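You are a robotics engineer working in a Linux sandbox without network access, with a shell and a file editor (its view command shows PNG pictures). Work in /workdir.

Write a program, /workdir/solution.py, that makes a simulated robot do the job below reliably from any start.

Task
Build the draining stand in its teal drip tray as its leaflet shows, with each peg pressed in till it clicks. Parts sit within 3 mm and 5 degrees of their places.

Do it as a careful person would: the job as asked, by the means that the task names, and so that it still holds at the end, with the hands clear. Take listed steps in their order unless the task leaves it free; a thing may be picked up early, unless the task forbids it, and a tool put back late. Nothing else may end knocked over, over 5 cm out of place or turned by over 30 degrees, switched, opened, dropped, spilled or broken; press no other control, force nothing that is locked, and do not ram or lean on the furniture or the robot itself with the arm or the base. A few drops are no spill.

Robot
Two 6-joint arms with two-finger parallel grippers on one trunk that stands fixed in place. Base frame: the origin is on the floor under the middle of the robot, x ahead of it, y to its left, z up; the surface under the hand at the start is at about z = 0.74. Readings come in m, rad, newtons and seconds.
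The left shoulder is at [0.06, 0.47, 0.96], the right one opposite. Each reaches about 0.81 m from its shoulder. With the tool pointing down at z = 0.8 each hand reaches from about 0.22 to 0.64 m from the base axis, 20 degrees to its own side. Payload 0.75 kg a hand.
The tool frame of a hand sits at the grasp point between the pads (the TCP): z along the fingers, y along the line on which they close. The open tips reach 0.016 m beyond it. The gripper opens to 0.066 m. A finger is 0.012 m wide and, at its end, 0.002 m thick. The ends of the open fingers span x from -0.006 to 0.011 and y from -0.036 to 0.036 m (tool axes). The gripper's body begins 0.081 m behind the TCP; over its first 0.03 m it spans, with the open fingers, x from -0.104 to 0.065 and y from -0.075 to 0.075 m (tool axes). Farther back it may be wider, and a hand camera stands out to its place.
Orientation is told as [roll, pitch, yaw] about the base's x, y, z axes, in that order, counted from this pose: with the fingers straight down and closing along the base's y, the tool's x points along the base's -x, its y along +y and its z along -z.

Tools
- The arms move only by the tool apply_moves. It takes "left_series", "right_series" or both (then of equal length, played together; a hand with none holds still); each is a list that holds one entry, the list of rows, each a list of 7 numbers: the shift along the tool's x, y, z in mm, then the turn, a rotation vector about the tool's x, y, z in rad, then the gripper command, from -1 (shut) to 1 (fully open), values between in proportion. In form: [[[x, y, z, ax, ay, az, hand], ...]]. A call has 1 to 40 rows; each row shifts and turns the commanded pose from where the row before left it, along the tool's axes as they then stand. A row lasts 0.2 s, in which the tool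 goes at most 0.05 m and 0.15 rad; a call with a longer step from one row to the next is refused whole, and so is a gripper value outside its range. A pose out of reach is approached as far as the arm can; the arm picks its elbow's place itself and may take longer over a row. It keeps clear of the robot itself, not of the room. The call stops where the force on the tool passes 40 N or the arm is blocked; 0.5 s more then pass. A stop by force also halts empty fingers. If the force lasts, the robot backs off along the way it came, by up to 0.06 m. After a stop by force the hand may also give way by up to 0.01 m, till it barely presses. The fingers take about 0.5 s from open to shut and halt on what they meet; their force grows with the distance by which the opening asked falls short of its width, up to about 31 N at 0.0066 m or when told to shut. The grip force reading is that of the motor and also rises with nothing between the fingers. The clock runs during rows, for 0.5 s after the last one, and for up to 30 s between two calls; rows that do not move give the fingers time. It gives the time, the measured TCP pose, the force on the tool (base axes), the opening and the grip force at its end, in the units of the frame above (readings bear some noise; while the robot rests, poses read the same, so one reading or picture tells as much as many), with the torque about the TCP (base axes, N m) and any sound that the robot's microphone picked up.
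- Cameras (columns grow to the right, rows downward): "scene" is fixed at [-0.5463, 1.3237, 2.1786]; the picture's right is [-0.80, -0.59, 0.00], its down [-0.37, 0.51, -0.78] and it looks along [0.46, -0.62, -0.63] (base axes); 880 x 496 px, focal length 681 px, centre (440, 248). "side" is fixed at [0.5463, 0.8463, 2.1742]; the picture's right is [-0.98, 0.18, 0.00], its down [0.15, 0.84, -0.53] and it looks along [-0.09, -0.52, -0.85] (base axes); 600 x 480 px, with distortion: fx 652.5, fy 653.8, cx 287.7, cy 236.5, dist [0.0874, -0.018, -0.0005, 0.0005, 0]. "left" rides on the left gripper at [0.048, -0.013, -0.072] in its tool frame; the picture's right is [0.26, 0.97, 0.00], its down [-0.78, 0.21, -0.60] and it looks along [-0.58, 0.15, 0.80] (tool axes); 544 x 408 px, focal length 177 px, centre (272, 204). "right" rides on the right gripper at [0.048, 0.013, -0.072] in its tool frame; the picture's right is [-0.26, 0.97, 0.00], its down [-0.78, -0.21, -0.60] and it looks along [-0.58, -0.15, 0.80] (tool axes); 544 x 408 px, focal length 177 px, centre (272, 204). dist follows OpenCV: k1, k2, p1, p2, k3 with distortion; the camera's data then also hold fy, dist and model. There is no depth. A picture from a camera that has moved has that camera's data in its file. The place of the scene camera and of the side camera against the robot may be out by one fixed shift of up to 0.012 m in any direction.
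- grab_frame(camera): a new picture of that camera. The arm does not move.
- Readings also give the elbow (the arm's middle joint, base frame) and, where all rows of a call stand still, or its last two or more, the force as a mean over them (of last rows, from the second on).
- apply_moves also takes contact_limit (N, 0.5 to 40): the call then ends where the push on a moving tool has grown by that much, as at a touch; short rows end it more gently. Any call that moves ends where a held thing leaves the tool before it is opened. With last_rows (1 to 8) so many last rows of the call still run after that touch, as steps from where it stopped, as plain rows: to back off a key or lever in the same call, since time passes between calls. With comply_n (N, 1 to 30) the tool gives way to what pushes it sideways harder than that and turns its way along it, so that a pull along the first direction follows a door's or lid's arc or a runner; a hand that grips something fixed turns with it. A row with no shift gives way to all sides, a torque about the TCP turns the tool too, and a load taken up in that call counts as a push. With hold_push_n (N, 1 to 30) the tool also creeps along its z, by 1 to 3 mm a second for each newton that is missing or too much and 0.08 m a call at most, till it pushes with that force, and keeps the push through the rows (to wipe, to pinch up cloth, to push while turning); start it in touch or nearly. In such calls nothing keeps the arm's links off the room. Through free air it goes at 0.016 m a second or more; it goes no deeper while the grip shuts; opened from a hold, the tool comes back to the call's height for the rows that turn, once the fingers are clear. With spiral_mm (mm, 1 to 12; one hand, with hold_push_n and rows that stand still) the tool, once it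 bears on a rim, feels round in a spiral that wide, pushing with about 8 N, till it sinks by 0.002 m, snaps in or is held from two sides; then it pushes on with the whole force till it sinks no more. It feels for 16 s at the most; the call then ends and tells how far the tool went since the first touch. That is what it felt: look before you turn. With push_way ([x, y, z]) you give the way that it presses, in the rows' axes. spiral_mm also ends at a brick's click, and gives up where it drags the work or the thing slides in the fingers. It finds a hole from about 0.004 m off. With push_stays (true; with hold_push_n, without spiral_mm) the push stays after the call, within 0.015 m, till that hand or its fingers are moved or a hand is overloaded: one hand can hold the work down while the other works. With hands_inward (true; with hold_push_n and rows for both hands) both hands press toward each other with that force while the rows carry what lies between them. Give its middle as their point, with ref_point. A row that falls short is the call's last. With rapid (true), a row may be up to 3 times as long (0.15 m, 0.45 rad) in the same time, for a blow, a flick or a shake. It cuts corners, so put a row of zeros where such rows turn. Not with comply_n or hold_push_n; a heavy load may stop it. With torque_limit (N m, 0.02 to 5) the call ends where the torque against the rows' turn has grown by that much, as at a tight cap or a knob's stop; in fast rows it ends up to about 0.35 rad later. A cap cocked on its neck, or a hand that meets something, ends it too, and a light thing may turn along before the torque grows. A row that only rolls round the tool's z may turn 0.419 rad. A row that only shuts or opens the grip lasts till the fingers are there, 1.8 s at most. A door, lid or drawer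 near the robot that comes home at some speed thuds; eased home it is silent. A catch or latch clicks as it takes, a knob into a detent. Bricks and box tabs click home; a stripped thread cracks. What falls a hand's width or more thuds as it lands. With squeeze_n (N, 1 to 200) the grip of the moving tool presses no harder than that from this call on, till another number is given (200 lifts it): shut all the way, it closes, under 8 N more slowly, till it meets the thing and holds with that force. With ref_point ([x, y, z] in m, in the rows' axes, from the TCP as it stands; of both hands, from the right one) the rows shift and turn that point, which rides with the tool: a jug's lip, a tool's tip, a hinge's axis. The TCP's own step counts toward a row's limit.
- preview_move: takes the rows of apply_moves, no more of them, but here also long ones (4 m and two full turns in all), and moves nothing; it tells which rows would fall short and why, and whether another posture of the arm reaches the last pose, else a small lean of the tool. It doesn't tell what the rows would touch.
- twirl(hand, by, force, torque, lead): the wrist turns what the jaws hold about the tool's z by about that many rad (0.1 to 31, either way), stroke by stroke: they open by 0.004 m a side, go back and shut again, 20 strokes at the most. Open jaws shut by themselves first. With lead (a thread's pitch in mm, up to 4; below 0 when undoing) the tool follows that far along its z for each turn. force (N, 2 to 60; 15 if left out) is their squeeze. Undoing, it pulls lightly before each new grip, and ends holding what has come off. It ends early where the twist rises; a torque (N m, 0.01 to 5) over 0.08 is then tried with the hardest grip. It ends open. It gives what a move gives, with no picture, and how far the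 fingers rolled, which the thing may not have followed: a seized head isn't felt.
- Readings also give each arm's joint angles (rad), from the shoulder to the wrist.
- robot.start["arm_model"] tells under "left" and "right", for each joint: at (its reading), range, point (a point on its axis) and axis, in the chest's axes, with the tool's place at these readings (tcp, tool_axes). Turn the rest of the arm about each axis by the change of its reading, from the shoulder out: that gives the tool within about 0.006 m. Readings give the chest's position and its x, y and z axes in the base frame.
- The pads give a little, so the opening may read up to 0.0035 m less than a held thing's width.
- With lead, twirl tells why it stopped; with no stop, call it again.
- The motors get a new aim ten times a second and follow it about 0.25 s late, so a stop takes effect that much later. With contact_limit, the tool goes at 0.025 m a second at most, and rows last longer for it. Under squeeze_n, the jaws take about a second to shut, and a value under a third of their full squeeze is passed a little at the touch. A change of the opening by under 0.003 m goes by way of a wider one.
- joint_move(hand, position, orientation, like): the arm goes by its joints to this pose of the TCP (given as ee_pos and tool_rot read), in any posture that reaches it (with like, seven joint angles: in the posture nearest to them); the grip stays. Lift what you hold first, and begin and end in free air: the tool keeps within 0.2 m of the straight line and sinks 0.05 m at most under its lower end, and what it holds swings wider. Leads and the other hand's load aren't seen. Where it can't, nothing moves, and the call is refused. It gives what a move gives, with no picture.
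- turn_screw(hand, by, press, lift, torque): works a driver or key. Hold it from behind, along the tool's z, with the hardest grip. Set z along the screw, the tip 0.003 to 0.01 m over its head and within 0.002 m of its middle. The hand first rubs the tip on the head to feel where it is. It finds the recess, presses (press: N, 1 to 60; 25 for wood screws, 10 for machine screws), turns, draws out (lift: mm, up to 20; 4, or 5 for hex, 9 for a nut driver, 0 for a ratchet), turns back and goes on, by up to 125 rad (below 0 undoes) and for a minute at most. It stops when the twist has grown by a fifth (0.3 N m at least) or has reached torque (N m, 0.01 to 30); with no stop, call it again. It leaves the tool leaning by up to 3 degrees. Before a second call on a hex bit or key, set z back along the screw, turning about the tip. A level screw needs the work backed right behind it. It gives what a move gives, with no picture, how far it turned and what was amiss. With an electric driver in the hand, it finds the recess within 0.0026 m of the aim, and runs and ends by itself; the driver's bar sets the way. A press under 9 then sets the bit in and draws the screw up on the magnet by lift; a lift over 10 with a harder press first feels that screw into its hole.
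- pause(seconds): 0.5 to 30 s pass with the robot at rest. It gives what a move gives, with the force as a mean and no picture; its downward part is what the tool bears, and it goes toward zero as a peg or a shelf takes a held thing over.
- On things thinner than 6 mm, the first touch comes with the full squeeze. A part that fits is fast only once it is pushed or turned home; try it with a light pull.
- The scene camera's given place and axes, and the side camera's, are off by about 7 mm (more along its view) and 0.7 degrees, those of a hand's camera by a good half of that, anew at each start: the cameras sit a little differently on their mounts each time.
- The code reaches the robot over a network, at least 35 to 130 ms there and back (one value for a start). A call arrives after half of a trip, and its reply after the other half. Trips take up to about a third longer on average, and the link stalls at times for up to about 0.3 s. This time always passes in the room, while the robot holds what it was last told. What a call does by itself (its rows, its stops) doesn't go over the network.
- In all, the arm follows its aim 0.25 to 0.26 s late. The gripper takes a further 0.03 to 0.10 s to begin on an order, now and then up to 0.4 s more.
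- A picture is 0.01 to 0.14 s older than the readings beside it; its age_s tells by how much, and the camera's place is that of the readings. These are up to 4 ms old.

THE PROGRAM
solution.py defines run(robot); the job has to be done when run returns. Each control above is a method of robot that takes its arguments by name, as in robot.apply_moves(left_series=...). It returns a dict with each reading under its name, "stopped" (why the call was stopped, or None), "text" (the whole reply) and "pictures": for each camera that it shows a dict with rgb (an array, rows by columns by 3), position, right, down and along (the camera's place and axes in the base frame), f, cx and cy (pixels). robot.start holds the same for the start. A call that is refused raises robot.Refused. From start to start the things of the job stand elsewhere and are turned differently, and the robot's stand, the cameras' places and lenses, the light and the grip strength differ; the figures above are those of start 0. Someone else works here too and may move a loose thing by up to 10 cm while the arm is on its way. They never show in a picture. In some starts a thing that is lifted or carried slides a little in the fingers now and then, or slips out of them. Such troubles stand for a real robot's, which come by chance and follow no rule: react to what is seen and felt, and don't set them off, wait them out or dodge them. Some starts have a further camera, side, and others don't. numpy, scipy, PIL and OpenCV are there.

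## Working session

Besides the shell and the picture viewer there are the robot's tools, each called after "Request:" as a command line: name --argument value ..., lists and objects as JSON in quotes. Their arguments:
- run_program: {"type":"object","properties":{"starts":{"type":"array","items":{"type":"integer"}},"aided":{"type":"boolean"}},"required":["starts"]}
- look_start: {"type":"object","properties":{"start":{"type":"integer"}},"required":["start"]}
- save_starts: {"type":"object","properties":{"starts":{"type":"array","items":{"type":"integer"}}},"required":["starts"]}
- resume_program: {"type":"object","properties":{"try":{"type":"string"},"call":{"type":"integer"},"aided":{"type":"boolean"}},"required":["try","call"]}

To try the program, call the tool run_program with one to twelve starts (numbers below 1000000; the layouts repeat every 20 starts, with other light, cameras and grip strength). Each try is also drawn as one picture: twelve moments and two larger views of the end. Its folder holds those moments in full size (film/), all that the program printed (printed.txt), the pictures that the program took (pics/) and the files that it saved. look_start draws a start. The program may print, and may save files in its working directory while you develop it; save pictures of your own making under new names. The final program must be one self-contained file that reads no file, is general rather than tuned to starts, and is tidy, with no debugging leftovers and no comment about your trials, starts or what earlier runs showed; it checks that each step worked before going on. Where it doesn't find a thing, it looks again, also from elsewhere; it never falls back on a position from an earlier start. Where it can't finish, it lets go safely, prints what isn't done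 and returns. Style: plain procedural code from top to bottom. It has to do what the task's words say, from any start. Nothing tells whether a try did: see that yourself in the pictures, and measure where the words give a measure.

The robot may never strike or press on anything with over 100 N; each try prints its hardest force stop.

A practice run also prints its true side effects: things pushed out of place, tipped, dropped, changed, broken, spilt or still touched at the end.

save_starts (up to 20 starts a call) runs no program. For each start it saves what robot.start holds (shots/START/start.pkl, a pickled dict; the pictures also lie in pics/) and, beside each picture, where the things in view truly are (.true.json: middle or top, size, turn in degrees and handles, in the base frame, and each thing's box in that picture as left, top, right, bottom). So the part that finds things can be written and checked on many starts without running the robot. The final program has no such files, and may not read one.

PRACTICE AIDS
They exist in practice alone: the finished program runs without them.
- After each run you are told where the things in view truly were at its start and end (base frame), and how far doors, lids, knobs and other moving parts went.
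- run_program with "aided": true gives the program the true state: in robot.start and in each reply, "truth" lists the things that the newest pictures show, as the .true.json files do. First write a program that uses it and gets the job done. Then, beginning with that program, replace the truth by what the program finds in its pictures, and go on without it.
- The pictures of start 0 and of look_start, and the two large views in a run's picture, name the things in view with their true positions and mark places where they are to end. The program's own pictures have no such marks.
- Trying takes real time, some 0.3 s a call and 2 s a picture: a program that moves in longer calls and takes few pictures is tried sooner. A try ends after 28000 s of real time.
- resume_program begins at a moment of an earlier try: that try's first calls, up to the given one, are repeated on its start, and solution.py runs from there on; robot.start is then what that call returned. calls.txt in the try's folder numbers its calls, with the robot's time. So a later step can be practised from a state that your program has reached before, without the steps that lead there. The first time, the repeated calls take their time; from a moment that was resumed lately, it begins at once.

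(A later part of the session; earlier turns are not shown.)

```bash
cd /workdir && cat src/p3_vision.py src/p4_finding.py
```

```text
# ---------------------------------------------------------------- shapes

def segment(a, b, spacing=0.005):
    """Points along an edge, each with the edge's direction."""
    a, b = np.array(a, float), np.array(b, float)
    count = max(2, int(size(b - a) / spacing))
    along = (np.arange(count) + 1.0) / (count + 1.0)
    return np.c_[a + along[:, None] * (b - a), np.tile(unit(b - a), (count, 1))]


def arc(centre, radius, angles):
    c, s, zero = np.cos(angles), np.sin(angles), np.zeros(len(angles))
    return np.c_[centre + radius * np.c_[c, s, zero], -s, c, zero]


def bar_shape(length, height, notches, depth, notched, holes):
    """Edges and solid boxes of a bar: x along it, z up, origin in its middle."""
    top, floor, side = notched * height / 2, notched * (height / 2 - depth), WIDTH / 2
    cuts = [-length / 2] + [n + s * NOTCH / 2 for n in notches for s in (-1, 1)] + [length / 2]
    profile, boxes = [(-length / 2, -top)], [((-length / 2, -side, -top), (length / 2, side, floor))]
    for i, (a, b) in enumerate(zip(cuts, cuts[1:])):
        profile += [(a, floor if i % 2 else top), (b, floor if i % 2 else top)]
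        if i % 2 == 0:
            boxes.append(((a, -side, -top), (b, side, top)))
    profile.append((length / 2, -top))
    edges = []
    for (x0, z0), (x1, z1) in zip(profile, profile[1:] + profile[:1]):
        edges += [segment((x0, y, z0), (x1, y, z1)) for y in (-side, side)]
        edges.append(segment((x0, -side, z0), (x0, side, z0), 0.003))
    rims = [arc((x, 0, height / 2), HOLE_RADIUS, np.arange(12) * np.pi / 6) for x in holes]
    return dict(edges=np.vstack(edges), rims=np.vstack(rims) if rims else np.zeros((0, 6)),
                boxes=np.sort(np.array(boxes), axis=1))


def tray_shape():
    """The tray's outline, counter-clockwise, with the origin in the middle of its underside."""
    x, y = TRAY_SIZE[:2] / 2
    r = TRAY_CORNER
    edges = [segment((x, r - y, 0), (x, y - r, 0)), segment((x - r, y, 0), (r - x, y, 0)),
             segment((-x, y - r, 0), (-x, r - y, 0)), segment((r - x, -y, 0), (x - r, -y, 0))]
    boxes = [((-x, -y, 0), (x, y, TRAY_FLOOR))]
    for side in (-1, 1):
        boxes += [((side * x, -y, 0), (side * (x - 0.005), y, TRAY_SIZE[2])),
                  ((-x, side * y, 0), (x, side * (y - 0.005), TRAY_SIZE[2]))]
        boxes += [((pocket + side * 0.011, -0.09, 0), (pocket + side * 0.014, 0.09, FENCE_TOP)) for pocket in POCKETS]
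    boxes = np.sort(np.array(boxes), axis=1)
    return dict(edges=np.vstack(edges), boxes=boxes, solids=boxes)


def peg_shape(length):
    """A peg stands along z with the origin at its tip."""
    r = PEG_RADIUS * 0.9
    return dict(boxes=np.array([((-r, -r, TENON), (r, r, length)), ((-r / 2, -r / 2, 0), (r / 2, r / 2, TENON))]))


def with_bounds(shape):
    low, high = shape['boxes'][:, 0].min(0), shape['boxes'][:, 1].max(0)
    return {'solids': [(low, high)], **shape, 'bounds': (low, high), 'radius': size(high - low) / 2}


SHAPES = {kind: with_bounds(shape) for kind, shape in {
    'tray': tray_shape(),
    'leaflet': dict(boxes=np.array([((0, -0.215, -0.02), (0.15, 0.215, 0.305))])),
    'holder': dict(boxes=np.array([((-0.122, -0.048, 0), (0.122, 0.048, 0.028))])),
    'platform': dict(boxes=np.array([((-0.3, -0.6, 0), (0.17, 0.6, 0.095))])),
    'unseen back': dict(boxes=np.array([((0, -0.25, 0), (0.2, 0.3, 0.28))])),
    'unseen side': dict(boxes=np.array([((0.25, -0.5, 0), (0.7, -0.2, 0.15))])),
    **{kind: bar_shape(**sizes) for kind, sizes in BARS.items()},
    **{kind: peg_shape(length) for kind, length in PEGS.items()}}.items()}
PLAIN, TEAL_EDGE, DARK_TO_LIGHT, PEG_END = range(4)


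def hidden(thing, eye, points, shrink=0.0):
    """Which points the thing's boxes hide from the eye."""
    back = inverse(thing['pose'])
    start = carry(back, eye)
    rays = (carry(back, points) - start)[:, None]
    rays = np.where(np.abs(rays) < 1e-9, 1e-9, rays)
    boxes = SHAPES[thing['kind']]['boxes']
    a, b = (boxes[:, 0] + shrink - start) / rays, (boxes[:, 1] - shrink - start) / rays
    enter, leave = np.minimum(a, b).max(2), np.maximum(a, b).min(2)
    return ((enter < leave) & (enter < 1) & (leave > 0)).any(1)


def middle(thing):
    return carry(thing['pose'], np.mean(SHAPES[thing['kind']]['bounds'], 0))


def in_between(other, eye, thing):
    """Whether the other thing may hide some of the thing from the eye."""
    rays = [middle(each) - eye for each in (other, thing)]
    spans = [SHAPES[each['kind']]['radius'] / size(ray) for each, ray in zip((other, thing), rays)]
    return max(spans) > 0.7 or size(unit(rays[0]) - unit(rays[1])) < 1.2 * sum(spans)


def flanks(radius, low, high, eye, spacing):
    grazed = np.arctan2(eye[1], eye[0]) + np.arccos(min(radius / size(eye[:2]), 1)) * np.array([1, -1])
    return np.vstack([segment((x, y, low), (x, y, high), spacing) for x, y in arc((0, 0, 0), radius, grazed)[:, :2]])


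def round_end(radius, level, way, eye):
    """The outline of a rod's rounded end, which lies at this level and points up (way 1) or down (way -1)."""
    angles = np.arange(-7.5, 8) * np.pi / 8
    edge = arc((0, 0, level - way * ROUNDING), radius - ROUNDING, np.arctan2(eye[1], eye[0]) + angles)
    outward, toward = np.cross(edge[:, 3:], UP), unit(eye - edge[:, :3]) * (1, 1, way)
    slant = np.arctan(-(outward * toward).sum(1) / toward[:, 2])
    shown = np.where(slant > 0, np.abs(np.cos(angles)) + np.abs(toward[:, 2]) > 0.7, toward[:, 2] > 0.6)
    slant = np.where(slant > 0, slant, np.pi / 4)[:, None]
    edge[:, :3] += ROUNDING * (np.cos(slant) * outward + np.sin(slant) * way * UP)
    return edge[shown]


def clear_of(radius, low, high, edges, eye):
    """The edges that the eye sees neither behind nor before a rod between two levels."""
    rays = edges[:, :3] - eye
    shares = (np.linspace(low, high, 7)[:, None] - eye[2]) / rays[:, 2]
    return edges[size(eye[:2] + shares[..., None] * rays[:, :2]).min(0) > radius + 0.0005]


def peg_outline(length, eye):
    """The silhouette of a peg as seen from the eye, given in the peg's axes, and its edges' sorts."""
    shaft = np.vstack([flanks(PEG_RADIUS, TENON, length - ROUNDING, eye, 0.005), round_end(PEG_RADIUS, length, 1, eye)])
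    tenon = np.vstack([flanks(TENON_RADIUS, 0, TENON, eye, 0.004), round_end(TENON_RADIUS, 0, -1, eye)])
    end = np.vstack([clear_of(PEG_RADIUS, TENON + 0.001, 2 * TENON, tenon, eye),
                     clear_of(TENON_RADIUS, 0.001, TENON, round_end(PEG_RADIUS, TENON, -1, eye), eye)])
    return np.vstack([shaft, end]), np.repeat([PLAIN, PEG_END], [len(shaft), len(end)])


def tray_outline(eye):
    """The tray's silhouette and the upper edges of those sides of the fences that face a near eye."""
    rim = SHAPES['tray']['edges'].copy()
    outward = np.cross(rim[:, 3:], UP)
    distance = ((rim[:, :3] - eye) * outward).sum(1)
    wall = TRAY_WALL[((distance[:, None] + TRAY_WALL[:, 0]) / (eye[2] - TRAY_WALL[:, 1])).argmax(1)]
    rim[:, :3] += outward * wall[:, :1] + UP * wall[:, 1:]
    fences = [np.zeros((0, 6))]
    for pocket in POCKETS:
        for step in np.array([(1, 0, 0), (-1, 0, 0), (0, 1, 0), (0, -1, 0)]):
            ridge = (pocket, 0, FENCE_TOP) + step * POCKET_HALF
            aside = (eye - ridge) @ step
            facing = step * (1 if aside > 0.15 * eye[2] else -1)
            along = np.cross(facing, UP) * (POCKET_HALF - 0.004)
            fences.append(segment(ridge + 0.0011 * facing - along, ridge + 0.0011 * facing + along))
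    fences = np.vstack(fences)
    fences = fences[size(fences[:, :3] - eye) < 0.3]
    return np.vstack([rim, fences]), np.r_[np.full(len(rim), TEAL_EDGE), np.full(len(fences), DARK_TO_LIGHT)]


def outline(thing, eye):
    """The thing's edges as seen from the eye: points with directions in its own axes, and their sorts."""
    kind, shape = thing['kind'], SHAPES[thing['kind']]
    local = carry(inverse(thing['pose']), eye)
    if kind == 'tray':
        return tray_outline(local)
    if kind in PEGS:
        edges, sorts = peg_outline(PEGS[kind], local)
        shown = edges[:, 2] > (0.02 if thing.get('sunk') else -1)
        return edges[shown], sorts[shown]
    edges = np.vstack([shape['edges'], shape['rims']])
    sorts = np.r_[np.full(len(shape['edges']), PLAIN), np.full(len(shape['rims']), DARK_TO_LIGHT)]
    shown = ~hidden(thing, eye, carry(thing['pose'], edges[:, :3]), shrink=0.00005)
    return edges[shown], sorts[shown]


# ---------------------------------------------------------------- pictures

def finger_mask(arm, margin):
    """Where the hand's own fingers may be in its camera's picture, with a margin of some pixels."""
    mask = np.zeros(arm['lens']['shape'], np.uint8)
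    opening = arm['width'] if arm['load'] else arm['opening']
    for finger in np.split(hand_balls(opening)[:2 * len(FINGER), :3], 2):
        pixels = project(dict(arm['lens'], pose=eye_in_tool(arm)), finger)
        hull = cv2.convexHull(pixels[pixels[:, 0] > -5e3].astype(np.int32))
        cv2.polylines(cv2.fillConvexPoly(mask, hull, 1), [hull], True, 1, 2 * margin)
    mask[-24:] = 1
    return mask > 0


def make_view(picture, arm=None):
    """A picture made ready for measuring, with a mask of what the dark robot leaves free."""
    image = cv2.GaussianBlur(picture['rgb'].astype(np.float32), (0, 0), 0.7)
    image /= np.percentile(image.max(2), 85)
    red, green, blue = np.moveaxis(cv2.GaussianBlur(image, (0, 0), 1.0), 2, 0)
    bright = np.maximum(np.maximum(red, green), blue)
    view = dict(lens_of(picture), image=image, pose=camera_pose(picture))
    dark = bright < 0.16
    if arm is not None:
        fingers, tint = finger_mask(arm, 2), blue / (red + 0.001)
        tint /= np.median(tint[fingers & (bright <= np.median(bright[fingers]))])
        grey = (tint > 0.9) & (tint < 1.4) & (green < 1.15 * red)
        dark |= finger_mask(arm, 12) & grey & (bright < 0.4)
        dark |= fingers & (tint > 0.7) & (bright < np.where(grey, 0.6, 0.35))
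    dark = cv2.morphologyEx(dark.astype(np.uint8), cv2.MORPH_OPEN, np.ones((5, 5), np.uint8))
    _, patches, stats, _ = cv2.connectedComponentsWithStats(dark)
    robot = (dark > 0) & (stats[:, cv2.CC_STAT_AREA] > 600)[patches]
    free = cv2.distanceTransform(np.pad(~robot, 1).astype(np.uint8), cv2.DIST_L2, 3)[1:-1, 1:-1]
    teal = ((np.minimum(green, 1.15 * blue) - red) / (green + red + 0.05) > 0.22).astype(np.float32)
    view.update(free=free, teal=teal)
    if arm is not None:
        view['arm'] = arm
        view['q'] = joints_for(arm, view['pose'] @ inverse(arm['mount']), NO_ERRORS)
        place_view(view)
    return view


def place_view(view):
    view['pose'] = tool_pose(view['arm'], view['q']) @ eye_in_tool(view['arm'])


def project(view, points):
    """Pixels of points; those behind the camera land outside the picture."""
    local = carry(inverse(view['pose']), points)
    depth = local[..., 2:]
    return np.where(depth > 0.01, local[..., :2] / np.maximum(depth, 0.01) * view['f'] + view['centre'], -1e4)


def sample(image, pixels):
    grid = np.ascontiguousarray(pixels, np.float32)
    grid = grid.reshape(len(grid), -1, 2)
    values = cv2.remap(image, grid, None, cv2.INTER_LINEAR, borderMode=cv2.BORDER_CONSTANT)
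    return values.reshape(pixels.shape[:-1] + image.shape[2:])


# ---------------------------------------------------------------- fitting edges

def edge_pixels(thing, view, edges):
    """Where edge points lie in the picture, and the edges' normals there."""
    pixels = project(view, carry(thing['pose'], edges[:, :3]))
    along = unit(project(view, carry(thing['pose'], edges[:, :3] + 1e-4 * edges[:, 3:])) - pixels)
    return pixels, along[:, ::-1] * (-1, 1)


def edge_marks(thing, view, others):
    """The edge points that this view should show clearly, and their sorts."""
    eye = view['pose'][:3, 3]
    edges, sorts = outline(thing, eye)
    points = carry(thing['pose'], edges[:, :3])
    pixels, normals = edge_pixels(thing, view, edges)
    keep = (sample(view['free'], pixels) > 4) & (size(points - eye) < 0.6)
    for other in others:
        if keep.any() and in_between(other, eye, thing):
            keep[keep] = ~hidden(other, eye, points[keep], shrink=-0.001)
    edges, sorts, pixels, normals = (a[keep] for a in (edges, sorts, pixels, normals))
    i, j = cKDTree(pixels).query_pairs(5.5, output_type='ndarray').T
    crowded = ((np.abs(((pixels[i] - pixels[j]) * normals[i]).sum(1)) < 2.5)
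               & (size(np.cross(edges[i, :3] - edges[j, :3], edges[i, 3:])) > 0.003)
               & (np.abs((normals[i] * normals[j]).sum(1)) > 0.8))
    keep = ~np.isin(np.arange(len(edges)), np.r_[i[crowded], j[crowded]]) | (sorts != PLAIN)
    return edges[keep], sorts[keep]


def find_edges(view, sorts, pixels, normals, reach):
    """For each mark, how far along its normal the picture's edge lies, and how sharp that edge is."""
    step = 0.5 if reach < 10 else 1.0
    offsets = np.arange(-reach - 2 * step, reach + 2.5 * step, step)
    line = pixels[:, None] + offsets[:, None] * normals[:, None]
    aside = 1.3 * normals[:, None, ::-1] * (-1, 1) * (sorts != DARK_TO_LIGHT)[:, None, None]
    colours = sum(sample(view['image'], line + k * aside) for k in (-1, 0, 1)) / 3
    slope = (colours[:, 2:] - colours[:, :-2]) / (2 * step)
    sharp = np.linalg.norm(slope, axis=2) / np.sqrt(3)
    sharp[sorts == TEAL_EDGE] = (slope @ (1, -0.5, -0.5))[sorts == TEAL_EDGE]
    sharp[sorts == DARK_TO_LIGHT] = slope.mean(2)[sorts == DARK_TO_LIGHT]
    before, middle, after = sharp[:, :-2], sharp[:, 1:-1], sharp[:, 2:]
    offsets = offsets[2:-2]
    peaks = (middle >= before) & (middle > after) & (sample(view['free'], line[:, 2:-2]) > 3)
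    rim = sorts == TEAL_EDGE
    if rim.any():
        inside = sample(view['teal'], line[rim, 2:-2] - 2.5 * normals[rim, None])
        beyond = sample(view['image'], line[rim, 2:-2] + 2.5 * normals[rim, None])
        peaks[rim] &= (inside > 0.5) & (beyond[..., 0] > 0.35) & (beyond[..., 0] > 1.1 * beyond[..., 1])
    end = sorts == PEG_END
    if end.any():
        peaks[end] &= sample(view['image'], line[end, 2:-2] - 1.5 * normals[end, None])[..., 0] > 0.25
    merit = np.where(peaks, np.sqrt(np.maximum(middle, 0)), 0) * np.exp(-0.5 * (offsets / reach) ** 2)
    best = np.arange(len(pixels)), merit.argmax(1)
    bend = np.minimum(before[best] + after[best] - 2 * middle[best], -1e-9)
    found = offsets[best[1]] + step * np.clip(0.5 * (before[best] - after[best]) / bend, -1, 1)
    return found, np.where(peaks[best], middle[best], 0)


def spread_about(frame, spread):
    """A spread of shifts and turns about a frame in a thing, as a matrix in the thing's own axes."""
    matrix = np.kron(np.eye(2), frame[:3, :3])
    matrix[:3, 3:] = np.cross(frame[:3, 3], frame[:3, :3].T).T
    return matrix * spread


def measure_edges(thing, view, others, reach, frame):
    """For each mark: how a step of the frame moves it across its edge, how far off it is, and its weight."""
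    edges, sorts = edge_marks(thing, view, others)
    if len(edges) == 0:
        return np.zeros((0, 8))
    pixels, normals = edge_pixels(thing, view, edges)
    found, sharp = find_edges(view, sorts, pixels, normals, reach)
    points, relative = carry(inverse(frame) @ thing['pose'], edges[:, :3]), inverse(view['pose']) @ frame
    local = carry(relative, points)
    pull = np.c_[normals, -(normals * local[:, :2]).sum(1) / local[:, 2]] * view['f'] / local[:, 2:] @ relative[:3, :3]
    weights = np.clip((sharp - np.where(sorts == TEAL_EDGE, 0.02, 0.006)) / 0.025, 0, 1)
    weights *= (sorts != DARK_TO_LIGHT) | (reach < 8)
    return np.c_[pull, np.cross(points, pull), found, weights]


def fit(thing, views, spread, reaches=(5, 3, 2, 2), others=(), riders=()):
    """Moves a copy of the thing, and of the riders with it, till the edges meet the pictures'. spread is how far
    it may be off. The copy also tells the share of edges met, their number and the pose's information."""
    prior, group = thing['pose'], [thing, *riders]
    others = [other for other in others if not any(other is member for member in group)]
    spread = np.diag(spread) if np.ndim(spread) == 1 else spread
    stiffness = np.linalg.inv(spread @ spread.T)
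    thing = dict(thing, met=0.0, marks=0, information=np.zeros((6, 6)))
    for reach in reaches:
        copies = [dict(member, pose=thing['pose'] @ inverse(prior) @ member['pose']) for member in group]
        marks = [measure_edges(copy, view, others + copies[:i] + copies[i + 1:], reach, thing['pose'])
                 for view in views for i, copy in enumerate(copies)]
        marks = np.vstack([np.zeros((0, 8)), *marks])
        if len(marks) == 0:
            return dict(thing, met=0.0, marks=0)
        rows, misses, weights = marks[:, :6], marks[:, 6], marks[:, 7]
        scale = 4.0 * min(1.0, 40 * np.sqrt(len(views)) / max(weights.sum(), 1.0))
        drift, step = difference(prior, thing['pose']), np.zeros(6)
        for width in np.geomspace(reach, max(0.5, reach / 6), 5):
            trust = scale * weights / (1 + ((misses - rows @ step) / width) ** 2) ** 2
            information = rows.T @ (rows * trust[:, None])
            step = np.linalg.solve(information + stiffness, rows.T @ (trust * misses) - stiffness @ drift)
        left = misses - rows @ step
        thing.update(pose=moved(thing['pose'], step), information=information, marks=len(left),
                     met=float(np.mean((np.abs(left) < 0.9) * np.minimum(2 * weights, 1))))
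    return thing

# ---------------------------------------------------------------- the tray and the arms' errors

def plan_pixels(view, corner, size, cell, height):
    """Pixels of the cells of a level grid; its rows run along y and its columns along x."""
    x, y = np.meshgrid(corner[0] + cell * np.arange(size[0]), corner[1] + cell * np.arange(size[1]))
    return project(view, np.dstack([x, y, np.full(x.shape, height)]))


def spot_tray(views):
    """The tray, roughly, as the rectangle that best covers what is teal on the table; or None."""
    corner, size, cell = np.array([0.05, -0.55]), (200, 275), 0.004
    votes = np.zeros(size[::-1], np.float32)
    for view in views:
        pixels = plan_pixels(view, corner, size, cell, TABLE + 0.009)
        red, green, _ = np.moveaxis(sample(view['image'], pixels), 2, 0)
        bare = (red > 0.3) & (red > 0.75 * green)
        votes += (sample(view['teal'], pixels) - 0.7 * bare) * (sample(view['free'], pixels) > 2)
    x, y = np.meshgrid(*[cell * np.arange(-46, 47)] * 2)
    best = (0.0, None)
    for yaw in np.radians(np.arange(-90, 90, 2)):
        u, v = x * np.cos(yaw) + y * np.sin(yaw), y * np.cos(yaw) - x * np.sin(yaw)
        cover = (np.abs(u) < TRAY_SIZE[0] / 2) & (np.abs(v) < TRAY_SIZE[1] / 2)
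        score = cv2.filter2D(votes, -1, (cover / cover.sum()).astype(np.float32), borderType=cv2.BORDER_CONSTANT)
        _, top, _, at = cv2.minMaxLoc(score)
        if top > best[0]:
            best = (top, flat_pose(*(corner + cell * np.array(at)), TABLE, yaw))
    return dict(kind='tray', pose=best[1]) if best[0] > 0.1 else None


def sight_tray(view, guess):
    """The tray's pose before one camera, whatever the arm's errors, with a matrix that whitens its error."""
    loose = (0.04, 0.04, 0.02, 0.08, 0.08, 0.15)
    reaches = (25, 16, 10, 6, 3, 2, 2)
    found = fit(guess, [view], loose, reaches)
    if found['met'] < 0.6:
        spotted = spot_tray([view])
        if spotted is not None:
            found = max(found, fit(spotted, [view], loose, reaches), key=lambda tray: tray['met'])
    if found['met'] < 0.4 or found['marks'] < 50:
        return None
    if found['pose'][:2, 0] @ guess['pose'][:2, 0] < 0:
        half_turn = np.diag([-1.0, -1, 1, -1, -1, 1])
        found.update(pose=found['pose'] @ pose(turn=spin(2, np.pi)),
                     information=half_turn @ found['information'] @ half_turn)
    spread = np.linalg.inv(found['information'] + np.diag(np.array(loose) ** -2.0))
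    spread += np.diag(np.array([0.0004] * 3 + [0.0012] * 3) ** 2)
    return dict(view=view, relative=inverse(view['pose']) @ found['pose'], pose=found['pose'],
                whiten=np.linalg.inv(np.linalg.cholesky(spread)))


ERROR_SPREAD = np.array([0.003] * 3 + [0.01, 0.01, 0.03] + [0.02, 0.02, 0.07, 0.05, 0.07]
                        + [0.006] * 3 + [0.005] * 3)


def error_effect(arm, q, errors, point):
    """The camera's pose, and how each of the arm's errors shifts and turns what it sees at a point."""
    tool, axes, pivots = chain(arm, q, errors)
    eye = tool @ eye_in_tool(arm, errors)
    turns = np.vstack([np.zeros((3, 3)), np.eye(3), axes[1:], np.zeros((3, 3)), eye[:3, :3].T])
    pivots = np.vstack([np.tile(arm['shoulder'], (6, 1)), pivots[1:], np.tile(eye[:3, 3], (6, 1))])
    shifts = np.cross(turns, point - pivots)
    shifts[:3], shifts[11:14] = np.eye(3), eye[:3, :3].T
    return eye, np.c_[shifts, turns].T


def solve_errors(sightings, moved_at):
    """Both arms' errors from their sightings of the tray, which may have been moved before one of them."""
    errors = np.zeros((2, 17))
    trays = np.array([(*s['pose'][:2, 3], heading(s['pose'])) for s in (sightings[0], sightings[-1])])
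    stiffness = np.r_[np.tile(ERROR_SPREAD, 2), np.full(6, 10.0)] ** -2.0
    for width in (100, 30, 10, 5, 3, 3, 3):
        normal, pull, misses = np.diag(stiffness), -stiffness * np.r_[errors.ravel(), np.zeros(6)], []
        for i, sighting in enumerate(sightings):
            view, side, spell = sighting['view'], HANDS.index(sighting['view']['arm']['hand']), int(i >= moved_at)
            tray = flat_pose(*trays[spell, :2], TABLE, trays[spell, 2])
            eye, effect = error_effect(view['arm'], view['q'], errors[side], tray[:3, 3])
            rows = np.zeros((6, 40))
            rows[:, 17 * side:17 * side + 17] = effect
            rows[:, 34 + 3 * spell:37 + 3 * spell] = -np.eye(6)[:, (0, 1, 5)]
            rows = sighting['whiten'] @ np.kron(np.eye(2), tray[:3, :3].T) @ rows
            miss = sighting['whiten'] @ difference(eye @ sighting['relative'], tray)
            misses.append(np.linalg.norm(miss))
            weight = 1 / (1 + (misses[-1] / width) ** 2)
            normal, pull = normal + weight * rows.T @ rows, pull + weight * rows.T @ miss
        step = np.linalg.solve(normal, pull)
        errors, trays = errors + step[:34].reshape(2, 17), trays + step[34:].reshape(2, 3)
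    misses = np.array(misses)
    return dict(errors=errors, tray=flat_pose(*trays[1, :2], TABLE, trays[1, 2]), misses=misses, moved_at=moved_at,
                cost=9 * np.log1p((misses / 3) ** 2).sum() + ((errors / ERROR_SPREAD) ** 2).sum())
```

```bash
cd /workdir && cat src/p5_parts.py src/p65_stand.py src/p6_looking.py
```

```text
# ---------------------------------------------------------------- finding parts

CELL = 0.002
PLAN = np.mgrid[0.12:0.86:CELL, -0.56:0.66:CELL].T
HALF_TURN = np.radians(np.arange(0, 180, 2))
LYING = (0.012, 0.008, 0.008, 0.2, 0.08, 0.05)
SUNK = {'holder': (0.006, 0.006, 0.001, 0.003, 0.003, 0.001), 'hole': (0.001, 0.001, 0.0015, 0.06, 0.06, 0.001)}


def plan_view(views, height, layer=lambda view: view['image']):
    """A layer of the pictures as seen from above at one height, blended. What is hardly seen fades to the mean."""
    points = np.dstack([PLAN, np.full(PLAN.shape[:2], height)]).astype(np.float32)
    total, weights = 0, 0
    for view in views:
        pixels, rays = project(view, points), view['pose'][:3, 3].astype(np.float32) - points
        weight = (sample(view['free'], pixels) > 2) * rays[..., 2] ** 2 * 0.01 / (rays ** 2).sum(2) ** 2.5
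        total, weights = total + np.atleast_3d(sample(layer(view), pixels)) * weight[..., None], weights + weight
    return ((total + 0.02 * total.sum((0, 1)) / weights.sum()) / (weights[..., None] + 0.02)).astype(np.float32)


def search_plan(image, yaws, rate):
    """For each cell, the best rating over all headings, and that heading. rate is handed a function
    that gives the image's means over a box at (u, v) of some length and width, in the turned axes."""
    rows, columns = image.shape[:2]
    best, best_yaw = np.full((rows, columns), -np.inf), np.zeros((rows, columns))
    for yaw in yaws:
        c, s = abs(np.cos(yaw)), abs(np.sin(yaw))
        extent = (int(columns * c + rows * s), int(columns * s + rows * c))
        warp = cv2.getRotationMatrix2D((columns / 2, rows / 2), np.degrees(yaw), 1)
        warp[:, 2] += (np.array(extent) - (columns, rows)) / 2
        turned = cv2.warpAffine(image, warp, extent, borderMode=cv2.BORDER_REPLICATE)

        def mean(u, v, length, width):
            box = tuple(2 * int(side / CELL / 2) + 1 for side in (length, width))
            return np.roll(cv2.blur(turned, box), (-round(v / CELL), -round(u / CELL)), (0, 1))

        rating = cv2.warpAffine(rate(mean), warp, (columns, rows), flags=cv2.INTER_LINEAR | cv2.WARP_INVERSE_MAP)
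        best_yaw[rating > best] = yaw
        best = np.maximum(best, rating)
    return best, best_yaw


def peaks(rating, yaws, least, length, width, count):
    """The best cells as (rating, x, y, heading), each ruling out a strip around itself."""
    rating, found = rating.copy(), []
    while len(found) < count and rating.max() > least:
        cell = np.unravel_index(rating.argmax(), rating.shape)
        found.append((rating[cell], *PLAN[cell], yaws[cell]))
        local = np.abs((PLAN - PLAN[cell]) @ spin(2, yaws[cell])[:2, :2])
        rating[(local[..., 0] < length / 2) & (local[..., 1] < width / 2)] = -np.inf
    return found


def find_leaflet(views):
    """The leaflet, by the line where its white foot meets the table; or None."""
    image = plan_view(views, TABLE + 0.002)
    white = np.clip(4 * (image.min(2) / (image.max(2) + 0.15) - 0.42), 0, 1) * (image.min(2) > 0.35)

    def rate(mean):
        beside = mean(0.012, 0.235, 0.014, 0.03) + mean(0.012, -0.235, 0.014, 0.03)
        return mean(0.009, 0, 0.012, 0.41) - mean(-0.009, 0, 0.012, 0.41) - 0.15 * beside

    rating, yaws = search_plan(white.astype(np.float32), np.radians(np.arange(-50, 51)), rate)
    rating[(PLAN[..., 0] < 0.4) | (np.abs(PLAN[..., 1]) > 0.4)] = 0
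    for rated, x, y, yaw in peaks(rating, yaws, 0.35, 1, 1, 1):
        return dict(kind='leaflet', pose=flat_pose(x, y, TABLE, yaw) @ pose(turn=spin(1, 0.46)), met=rated)
    return None


def best_views(thing, views, count):
    points = carry(thing['pose'], np.linspace(*SHAPES[thing['kind']]['bounds'], 7))
    worth = [np.mean((sample(view['free'], project(view, points)) > 4) / size(points - view['pose'][:3, 3]) ** 2)
             for view in views]
    return [views[i] for i in np.argsort(worth)[::-1][:count] if worth[i] > 0]


def overlaps(thing, others):
    points = carry(thing['pose'], load_balls(thing['kind'], np.eye(4))[:, :3])
    return any((box_gaps(other, points) < 0.001).sum() > 3 for other in others if other['kind'] not in ('tray', 'holder'))


def merit(found):
    """The share of a fit's edges that are met, less if few of them are in view."""
    return found['met'] * found['marks'] / (found['marks'] + 200 * SHAPES[found['kind']]['radius'])


def choose(guesses, wanted, others, least):
    """The set of guesses that fits best, of the kinds wanted and not where something else is."""
    guesses = [guess for guess in sorted(guesses, key=merit, reverse=True)
               if merit(guess) > least and guess['kind'] in wanted and not overlaps(guess, others)]
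    sets = []
    for kinds in permutations(sorted({guess['kind'] for guess in guesses})):
        chosen = []
        for guess in sorted(guesses, key=lambda guess: kinds.index(guess['kind'])):
            if sum(each['kind'] == guess['kind'] for each in chosen) < wanted.count(guess['kind']) and not overlaps(guess, chosen):
                chosen.append(guess)
        sets.append(chosen)
    return max(sets, key=lambda chosen: sum((merit(each) - 0.4) * SHAPES[each['kind']]['radius'] for each in chosen))


def fit_standing(peg, views, others):
    """Fits a peg that stands upright in the holder, or in a hole, where it may lean to any side."""
    leans = [(0, 0, 0)] + list(0.09 * spin(2, np.arange(6) * np.pi / 3)[..., 0]) * (peg['sunk'] == 'hole')
    guesses = [dict(peg, pose=pose(peg['pose'][:3, 3], rotation(lean))) for lean in leans]
    return max((fit(guess, views, SUNK[peg['sunk']], (6, 4, 2, 2), others) for guess in guesses),
               key=lambda found: merit(found) - 0.5 * size(found['pose'][:2, 2]))


def find_standing_pegs(views, wanted, others, holes):
    """Pegs stand in one of the given holes, or in the holder, where they show as spots that no picture sees blue."""
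    def blue(view):
        return (view['image'][..., 2] > 0.95 * view['image'][..., 0]).astype(np.float32) * (1 - view['teal'])

    share = (plan_view(views, PEG_FOOT + 0.022, blue) + plan_view(views, PEG_FOOT + 0.032, blue))[..., 0] / 2
    around = np.min([np.roll(cv2.blur(share, (5, 5)), shift, (0, 1))
                     for shift in ((9, 0), (-9, 0), (0, 9), (0, -9))], 0)
    rating = 0.5 * around + 0.5 * cv2.blur(share, (19, 19)) - 2.5 * cv2.blur(share, (3, 3))
    spots = [pose((x, y, PEG_FOOT)) for _, x, y, _ in peaks(rating, np.zeros(rating.shape), 0.1, 0.04, 0.04, 14)]
    guesses = [dict(kind=kind, pose=foot, sunk=sunk) for sunk, feet in (('holder', spots), ('hole', holes))
               for foot in feet for kind in PEGS]
    guesses = [fit_standing(guess, best_views(guess, views, 10), others) for guess in guesses if not overlaps(guess, others)]
    return choose(guesses, wanted, others, 0.5)


def spread_of(thing, spread):
    """A spread given along and across a part's length, put in the order of its own axes."""
    return np.array(spread)[[2, 1, 0, 5, 4, 3]] if thing['kind'] in PEGS else np.array(spread)


def resting_poses(kind, axis):
    """The ways in which a part may lie along the x of a pose, with its middle at that pose's origin."""
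    if kind in PEGS:
        return axis @ pose(turn=spin(1, np.array([-1, 1]) * np.pi / 2)) @ pose((0, 0, -(PEGS[kind] + TENON) / 2))
    return axis @ pose(turn=spin(0, np.arange(4) * np.pi / 2))


def fit_lying(kinds, axis, views, others):
    """Fits of all the ways to lie about an axis; if none is good, also where the best one fits along its length."""
    def fit_all(axis):
        ways = [dict(kind=kind, pose=T) for kind in kinds for T in resting_poses(kind, axis)]
        near = best_views(ways[0], views, 6)
        fits = [fit(way, near, spread_of(way, LYING), (6, 4, 2, 2), others) for way in ways]
        best = int(np.argmax([merit(found) for found in fits]))
        return fits, fits[best], fits[best]['pose'] @ inverse(ways[best]['pose']) @ axis, near

    fits, best, axis, near = fit_all(axis)
    if 0.4 < merit(best) < 0.78:
        slides = SHAPES[best['kind']]['radius'] * np.linspace(-0.9, 0.9, 25)[:, None] * axis[:3, 0]
        merits = [merit(fit(dict(best, pose=shifted(best['pose'], slide)), near, spread_of(best, LYING), (3,), others))
                  for slide in slides]
        fits += fit_all(shifted(axis, slides[np.argmax(merits)]))[0]
    return fits


def bright_strips(views, length, tops):
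    """The axes of strips of bright wood with darker borders, in plan views at some heights."""
    def rate(mean):
        halves = [(u, mean(u, 0, length / 2 - 0.004, 0.016)) for u in (-length / 4, length / 4)]
        sides = sum(np.tanh(5 * (inside - mean(u, v, length / 2, 0.004))) for u, inside in halves for v in (-0.016, 0.016))
        ends = sum(np.tanh(5 * (mean(u - 0.006 * np.sign(u), 0, 0.004, 0.016) - mean(u + 0.006 * np.sign(u), 0, 0.004, 0.016)))
                   for u in (-length / 2, length / 2))
        return (sides + 0.7 * ends) / 5.4

    images = [plan_view(views, TABLE + top) for top in tops]
    ratings, yaws = np.swapaxes([search_plan(np.log(image[..., 0] + 0.05), HALF_TURN, rate) for image in images], 0, 1)
    ratings *= np.array([cv2.blur(image[..., 0] - 1.15 * image[..., 2], (3, 3)) > 0.05 for image in images])
    level = ratings.argmax(0)
    strips = peaks(ratings.max(0), np.take_along_axis(yaws, level[None], 0)[0], 0.3, 1.2 * length, 0.03, 40)
    return [flat_pose(x, y, TABLE + tops[level.flat[size(PLAN - (x, y)).argmin()]] - 0.012, yaw) for _, x, y, yaw in strips]


def strange_edges(view, things):
    """Where the picture shows wood among edges that belong to no known thing: the cosine and sine of their doubled
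    direction, blurred so that a rod's two flanks add up."""
    strange, eye = (view['free'] > 4).astype(np.uint8), view['pose'][:3, 3]
    for thing in things:
        if thing['kind'] in ('tray', *BARS, *PEGS):
            for x, y in project(view, carry(thing['pose'], outline(thing, eye)[0][:, :3])).astype(int).tolist():
                cv2.circle(strange, (x, y), 3, 0, -1)
    red, blue = view['image'][..., 0], view['image'][..., 2]
    down, right = np.gradient(np.log(red + 0.05))
    doubled = np.dstack([right ** 2 - down ** 2, 2 * right * down]) * (strange / (right ** 2 + down ** 2 + 0.04 ** 2))[..., None]
    return (cv2.GaussianBlur(doubled, (0, 0), 4) * (red > 1.25 * blue)[..., None]).astype(np.float32)


def rod_axes(views, length, things):
    """Lines at any slope on which the strange edges of several pictures agree."""
    grid = np.concatenate([PLAN[::2, ::2] * np.ones((18, 1, 1, 1)), np.zeros((18, *PLAN[::2, ::2].shape[:2], 1))], -1)
    grid[..., 2] = TABLE + 0.006 + 0.004 * np.arange(18)[:, None, None]
    grid = grid.reshape(-1, grid.shape[2], 3).astype(np.float32)
    planes = np.zeros(grid.shape + (3,), np.float32)
    for view in views:
        cosine, sine = np.moveaxis(sample(strange_edges(view, things), project(view, grid)), 2, 0)
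        angle, rays = np.arctan2(sine, cosine) / 2, grid - view['pose'][:3, 3]
        normals = unit(np.cross(rays, np.dstack([-np.sin(angle), np.cos(angle)]) @ view['pose'][:3, :2].T))
        planes += (np.hypot(cosine, sine) * (size(rays) < 0.4))[..., None, None] * normals[..., None] * normals[..., None, :]
    strong = np.trace(planes, axis1=2, axis2=3) > 0.3
    points, (values, vectors) = grid[strong], np.linalg.eigh(planes[strong])
    ratings, axes = np.sqrt(values[:, 2] * np.maximum(values[:, 1], 0)) - 2 * values[:, 0], []
    for thing in things:
        ratings[box_gaps(thing, points) < 0.002] = 0
    while len(axes) < 40 and ratings.max(initial=0) > 0.1:
        best = ratings.argmax()
        along = vectors[best, :, 0]
        ahead, aside = (points - points[best]) @ along, size(np.cross(points - points[best], along))
        weights = np.maximum(ratings, 0) ** 2 * (aside < 0.006) * (np.abs(ahead) < length) * (np.abs(vectors[:, :, 0] @ along) > 0.95)
        turn = spin(2, np.arctan2(along[1], along[0])) @ spin(1, -np.arcsin(along[2]))
        axes.append(pose(points[best] + along * np.average(ahead, weights=weights), turn))
        note('   rod', ratings[best], axes[-1][:3, 3] * 1000, along * 10)
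        ratings[(aside < 0.014) & (np.abs(ahead) < length / 2)] = 0
    return axes


def find_lying(views, wanted, others):
    """Parts of the wanted kinds that lie about."""
    lengths = {kind: PEGS[kind] - TENON if kind in PEGS else BARS[kind]['length'] for kind in wanted}
    tops = (0.020, 0.027, 0.035) if len(wanted) > 2 else (0.020, 0.027, 0.035, 0.045, 0.055)
    guesses = []
    for length in sorted(set(lengths.values()), reverse=True):
        kinds, tried = [kind for kind in lengths if lengths[kind] == length], 0
        for axis in rod_axes(views, length, others) if kinds[0] in PEGS else bright_strips(views, length, tops):
            sure = [guess for guess in guesses if merit(guess) > 0.78]
            if tried < 8 + 12 * (kinds[0] in PEGS) and not overlaps(dict(kind=kinds[0], pose=resting_poses(kinds[0], axis)[0]), others + sure):
                guesses += fit_lying(kinds, axis, views, others)
                tried += 1
    return choose(guesses, wanted, others, 0.64)


# ---------------------------------------------------------------- the stand

def stand_slots():
    """The places in the leaflet's order, each with its pose in the tray's axes and the slots that it rests on."""
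    slots = [dict(kind='bearer', seat=flat_pose(x, 0, TRAY_FLOOR + 0.014, np.pi / 2), on=()) for x in POCKETS]
    slots += [dict(kind=kind, seat=pose((0, y, TRAY_FLOOR + 0.026)), on=(0, 1))
              for kind, y in zip(('plate rail', 'plate rail', 'cup rail'), LANES)]
    for kind, rail in (('long peg', 4), ('short peg', 3), ('short peg', 2)):
        slots += [dict(kind=kind, seat=shifted(slots[rail]['seat'], (x, 0, 0.0122 - TENON)), on=(rail,), hole=hole)
                  for hole, x in enumerate(BARS[slots[rail]['kind']]['holes'])]
    return slots


SLOTS = stand_slots()
ENTRY = {'bearer': 0.008, 'plate rail': 0.015, 'cup rail': 0.015, 'long peg': TENON, 'short peg': TENON}
AT_BOTTOM = 0.0025
IN_HOLE = 0.0075
ON_RIM = 0.011


def placed():
    return {thing['slot']: thing for thing in WORLD['things'] if 'slot' in thing}


def seated_bars():
    return [part for part in placed().values() if part['kind'] in BARS and not part.get('unchecked')]


def unfinished():
    """The slots that are empty, or hold a bar not yet seen seated or a peg that has not clicked."""
    done = [part['slot'] for part in seated_bars() + [part for part in placed().values() if part.get('clicked')]]
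    return [slot for slot in range(len(SLOTS)) if slot not in done]


def free_slots(kind):
    return [slot for slot in range(len(SLOTS)) if SLOTS[slot]['kind'] == kind and slot not in placed()]


def slot_pose(slot):
    return WORLD['tray']['pose'] @ SLOTS[slot]['seat']


def set_tray(T):
    WORLD['tray']['pose'] = flat_pose(*T[:2, 3], TABLE, heading(T))
    for part in placed().values():
        part['pose'] = WORLD['tray']['pose'] @ part['seat']


def settle(part, slot):
    if part['kind'] in PEGS:
        level = np.clip((part['pose'] - slot_pose(slot))[2, 3], 0, 0.006)
        tip = slot_pose(slot)[:3, 3] + level * UP
        part.update(sunk='hole', pose=slot_pose(slot) if part.get('clicked') else pose(tip, part['pose'][:3, :3]))
    part.update(slot=slot, seat=inverse(WORLD['tray']['pose']) @ part['pose'])


def nearest_like(part, target):
    ways = target @ like_turns(part['kind'], 360)
    return ways[np.argmax(np.einsum('kij,ij->k', ways[:, :3, :3], part['pose'][:3, :3]))]


def misfit(part, target):
    """How far the part's corners are from where they belong, at most."""
    return size(corners(part) - corners(dict(part, pose=nearest_like(part, target)))).max()


def hole_under(peg):
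    """The free slot in whose hole the peg's tip stands, if any."""
    for slot in free_slots(peg['kind']):
        off = carry(inverse(slot_pose(slot)), peg['pose'][:3, 3])
        if size(off[:2]) < 0.005 and abs(off[2]) < IN_HOLE and peg['pose'][2, 2] > 0.95:
            return slot
    return None


def hole_cost(peg, slot):
    """How unlikely the peg is to click in this hole. The pegs fit a rail's holes in the order in which they
    stand in the holder, counted from either end of the rail; holes that gave no click are put back."""
    rail, = SLOTS[slot]['on']
    last = len(BARS[SLOTS[rail]['kind']]['holes']) - 1
    pairs = [(other['number'] % 4, SLOTS[at]['hole']) for at, other in [*placed().items(), (slot, peg)]
             if SLOTS[at]['on'] == (rail,)]
    in_order = all(number == hole for number, hole in pairs) or all(number == last - hole for number, hole in pairs)
    return peg['tried'].count(slot) + 1.5 * (not in_order) + 0.3 * (rail != (3, 2, 4)[peg['number'] // 4 % 3])


def targets_for(part):
    """The poses of the slots that the part may go to next."""
    costs = {slot: hole_cost(part, slot) if part['kind'] in PEGS else 0 for slot in free_slots(part['kind'])}
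    return {slot: slot_pose(slot) for slot, cost in costs.items() if cost == min(costs.values())}


# ---------------------------------------------------------------- looking around

def look(arm):
    picture = listen(WORLD['robot'].grab_frame(camera=arm['hand']))['pictures'][arm['hand']]
    return make_view(picture, arm)


def viewpoints(arm, points, lowest, count=400):
    """Clear postures with the hand somewhere over the points."""
    chance, tries = WORLD['chance'], 30 * count
    places = chance.uniform([*(points.min(0)[:2] - 0.12), lowest], [*(points.max(0)[:2] + 0.12), lowest + 0.16], (tries, 3))
    turns = rotation(chance.normal(0, (0.35, 0.35, 0), (tries, 3))) @ spin(2, chance.uniform(-np.pi, np.pi, tries))
    q = joints_for(arm, pose(places, turns @ DOWN))
    q = q[(room(q) > 0.08) & (np.abs(q[:, 3]) < 1.4) & (places[:, 0] > 0.17) & (np.abs(places[:, 1] - 0.05) < 0.52)]
    return q[:2 * count][clearance(arm, q[:2 * count]) > 0.035][:count]


def sight_quality(arm, q, points):
    """How well the hand's camera sees each point from each posture: near, steep and past the fingers."""
    eyes = tool_pose(arm, q) @ eye_in_tool(arm)
    free = cv2.erode(np.pad(~finger_mask(arm, 12), 1).astype(np.float32), np.ones((15, 15)))[1:-1, 1:-1]
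    rays = eyes[:, None, :3, 3] - points
    shown = sample(free, project(dict(arm['lens'], pose=eyes), points))
    return shown * np.maximum(unit(rays)[..., 2], 0) * (0.22 / np.maximum(size(rays), 0.19)) ** 2


def visit(arm, postures):
    """Takes a picture from each of the postures that can be reached, nearest first."""
    postures = list(postures)
    while postures:
        goal = postures.pop(int(np.argmin([size((q - arm['q']) * (2, 2, 1, 1, 1, 0.7)) for q in postures])))
        if find_route(arm, goal) is not None:
            travel(arm, goal)
            yield look(arm)


def survey(arm, points, count, lowest=0.86):
    """Pictures that together show the points well."""
    q = viewpoints(arm, points, lowest)
    if len(q) == 0:
        return []
    quality, seen, chosen = sight_quality(arm, q, points), np.zeros(len(points)), []
    for _ in range(min(count, len(q))):
        gain = -np.exp(-(seen + quality)).sum(1)
        gain[chosen] = -np.inf
        chosen.append(int(gain.argmax()))
        seen += quality[chosen[-1]]
    return list(visit(arm, q[chosen]))


def table_points(x, y):
    grid = np.mgrid[x[0]:x[1]:0.03, y[0]:y[1]:0.03].reshape(2, -1).T
    return np.c_[grid, np.full(len(grid), TABLE + 0.02)]


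def park(arm):
    """Takes the hand up and to its own side."""
    side = np.sign(arm['shoulder'][1])
    goal = joints_for(arm, pose((0.29, 0.44 * side, 1.02), DOWN))
    if np.abs(goal - arm['q']).max() > 0.1:
        travel(arm, goal)


def telling_postures(arm, tray, count):
    """Postures from which sightings of the tray tell most about the arm's errors."""
    rim = carry(tray['pose'], SHAPES['tray']['edges'][::6, :3])
    q = viewpoints(arm, rim, 0.87, 1500)
    quality = sight_quality(arm, q, rim)
    worth = quality.mean(1) * (quality > 0).mean(1) ** 3
    best = np.argsort(-worth)[:len(q) // 4]
    effects = np.array([error_effect(arm, each, arm['errors'], tray['pose'][:3, 3])[1] for each in q[best]])
    effects = np.concatenate([effects, np.tile(-np.eye(6)[:, (0, 1, 5)], (len(best), 1, 1))], 2)
    effects *= np.sqrt(worth[best, None, None]) / np.array([0.0005] * 3 + [0.002] * 3)[:, None]
    gains, known, chosen = np.swapaxes(effects, 1, 2) @ effects, np.diag(np.r_[ERROR_SPREAD, 1, 1, 1] ** -2.0), []
    for _ in range(count):
        merit = np.linalg.slogdet(known + gains)[1]
        merit[chosen] = -np.inf
        chosen.append(int(merit.argmax()))
        known = known + gains[chosen[-1]]
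    return q[best[chosen]]


def calibrate(tray):
    """Measures both arms' errors on the tray and returns the pictures taken since it last moved."""
    sightings = []
    for arm in ARMS.values():
        park(partner(arm))
        for count in (5, 7, 5, 5):
            for view in visit(arm, telling_postures(arm, tray, count)):
                sighting = sight_tray(view, tray)
                sightings += [sighting] if sighting else []
            if not sightings:
                continue
            result = solve_errors(sightings, 0)
            if (result['misses'] > 6).sum() > 1:
                result = min((solve_errors(sightings, at) for at in range(len(sightings))), key=lambda r: r['cost'])
            tray['pose'] = result['tray']
            for each, errors in zip(ARMS.values(), result['errors']):
                each['errors'] = errors
            if sum(s['view']['arm'] is arm and miss < 6 for s, miss in zip(sightings, result['misses'])) >= 10:
                break
        else:
            raise Trouble('the %s arm could not measure itself on the tray' % arm['hand'])
    views = [sighting['view'] for sighting in sightings[result['moved_at']:]]
    for view in views:
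        place_view(view)
    note('calibration', result['moved_at'], result['misses'], result['errors'] * 1000, tray['pose'][:2, 3] * 1000, np.degrees(heading(tray['pose'])))
    return views
```

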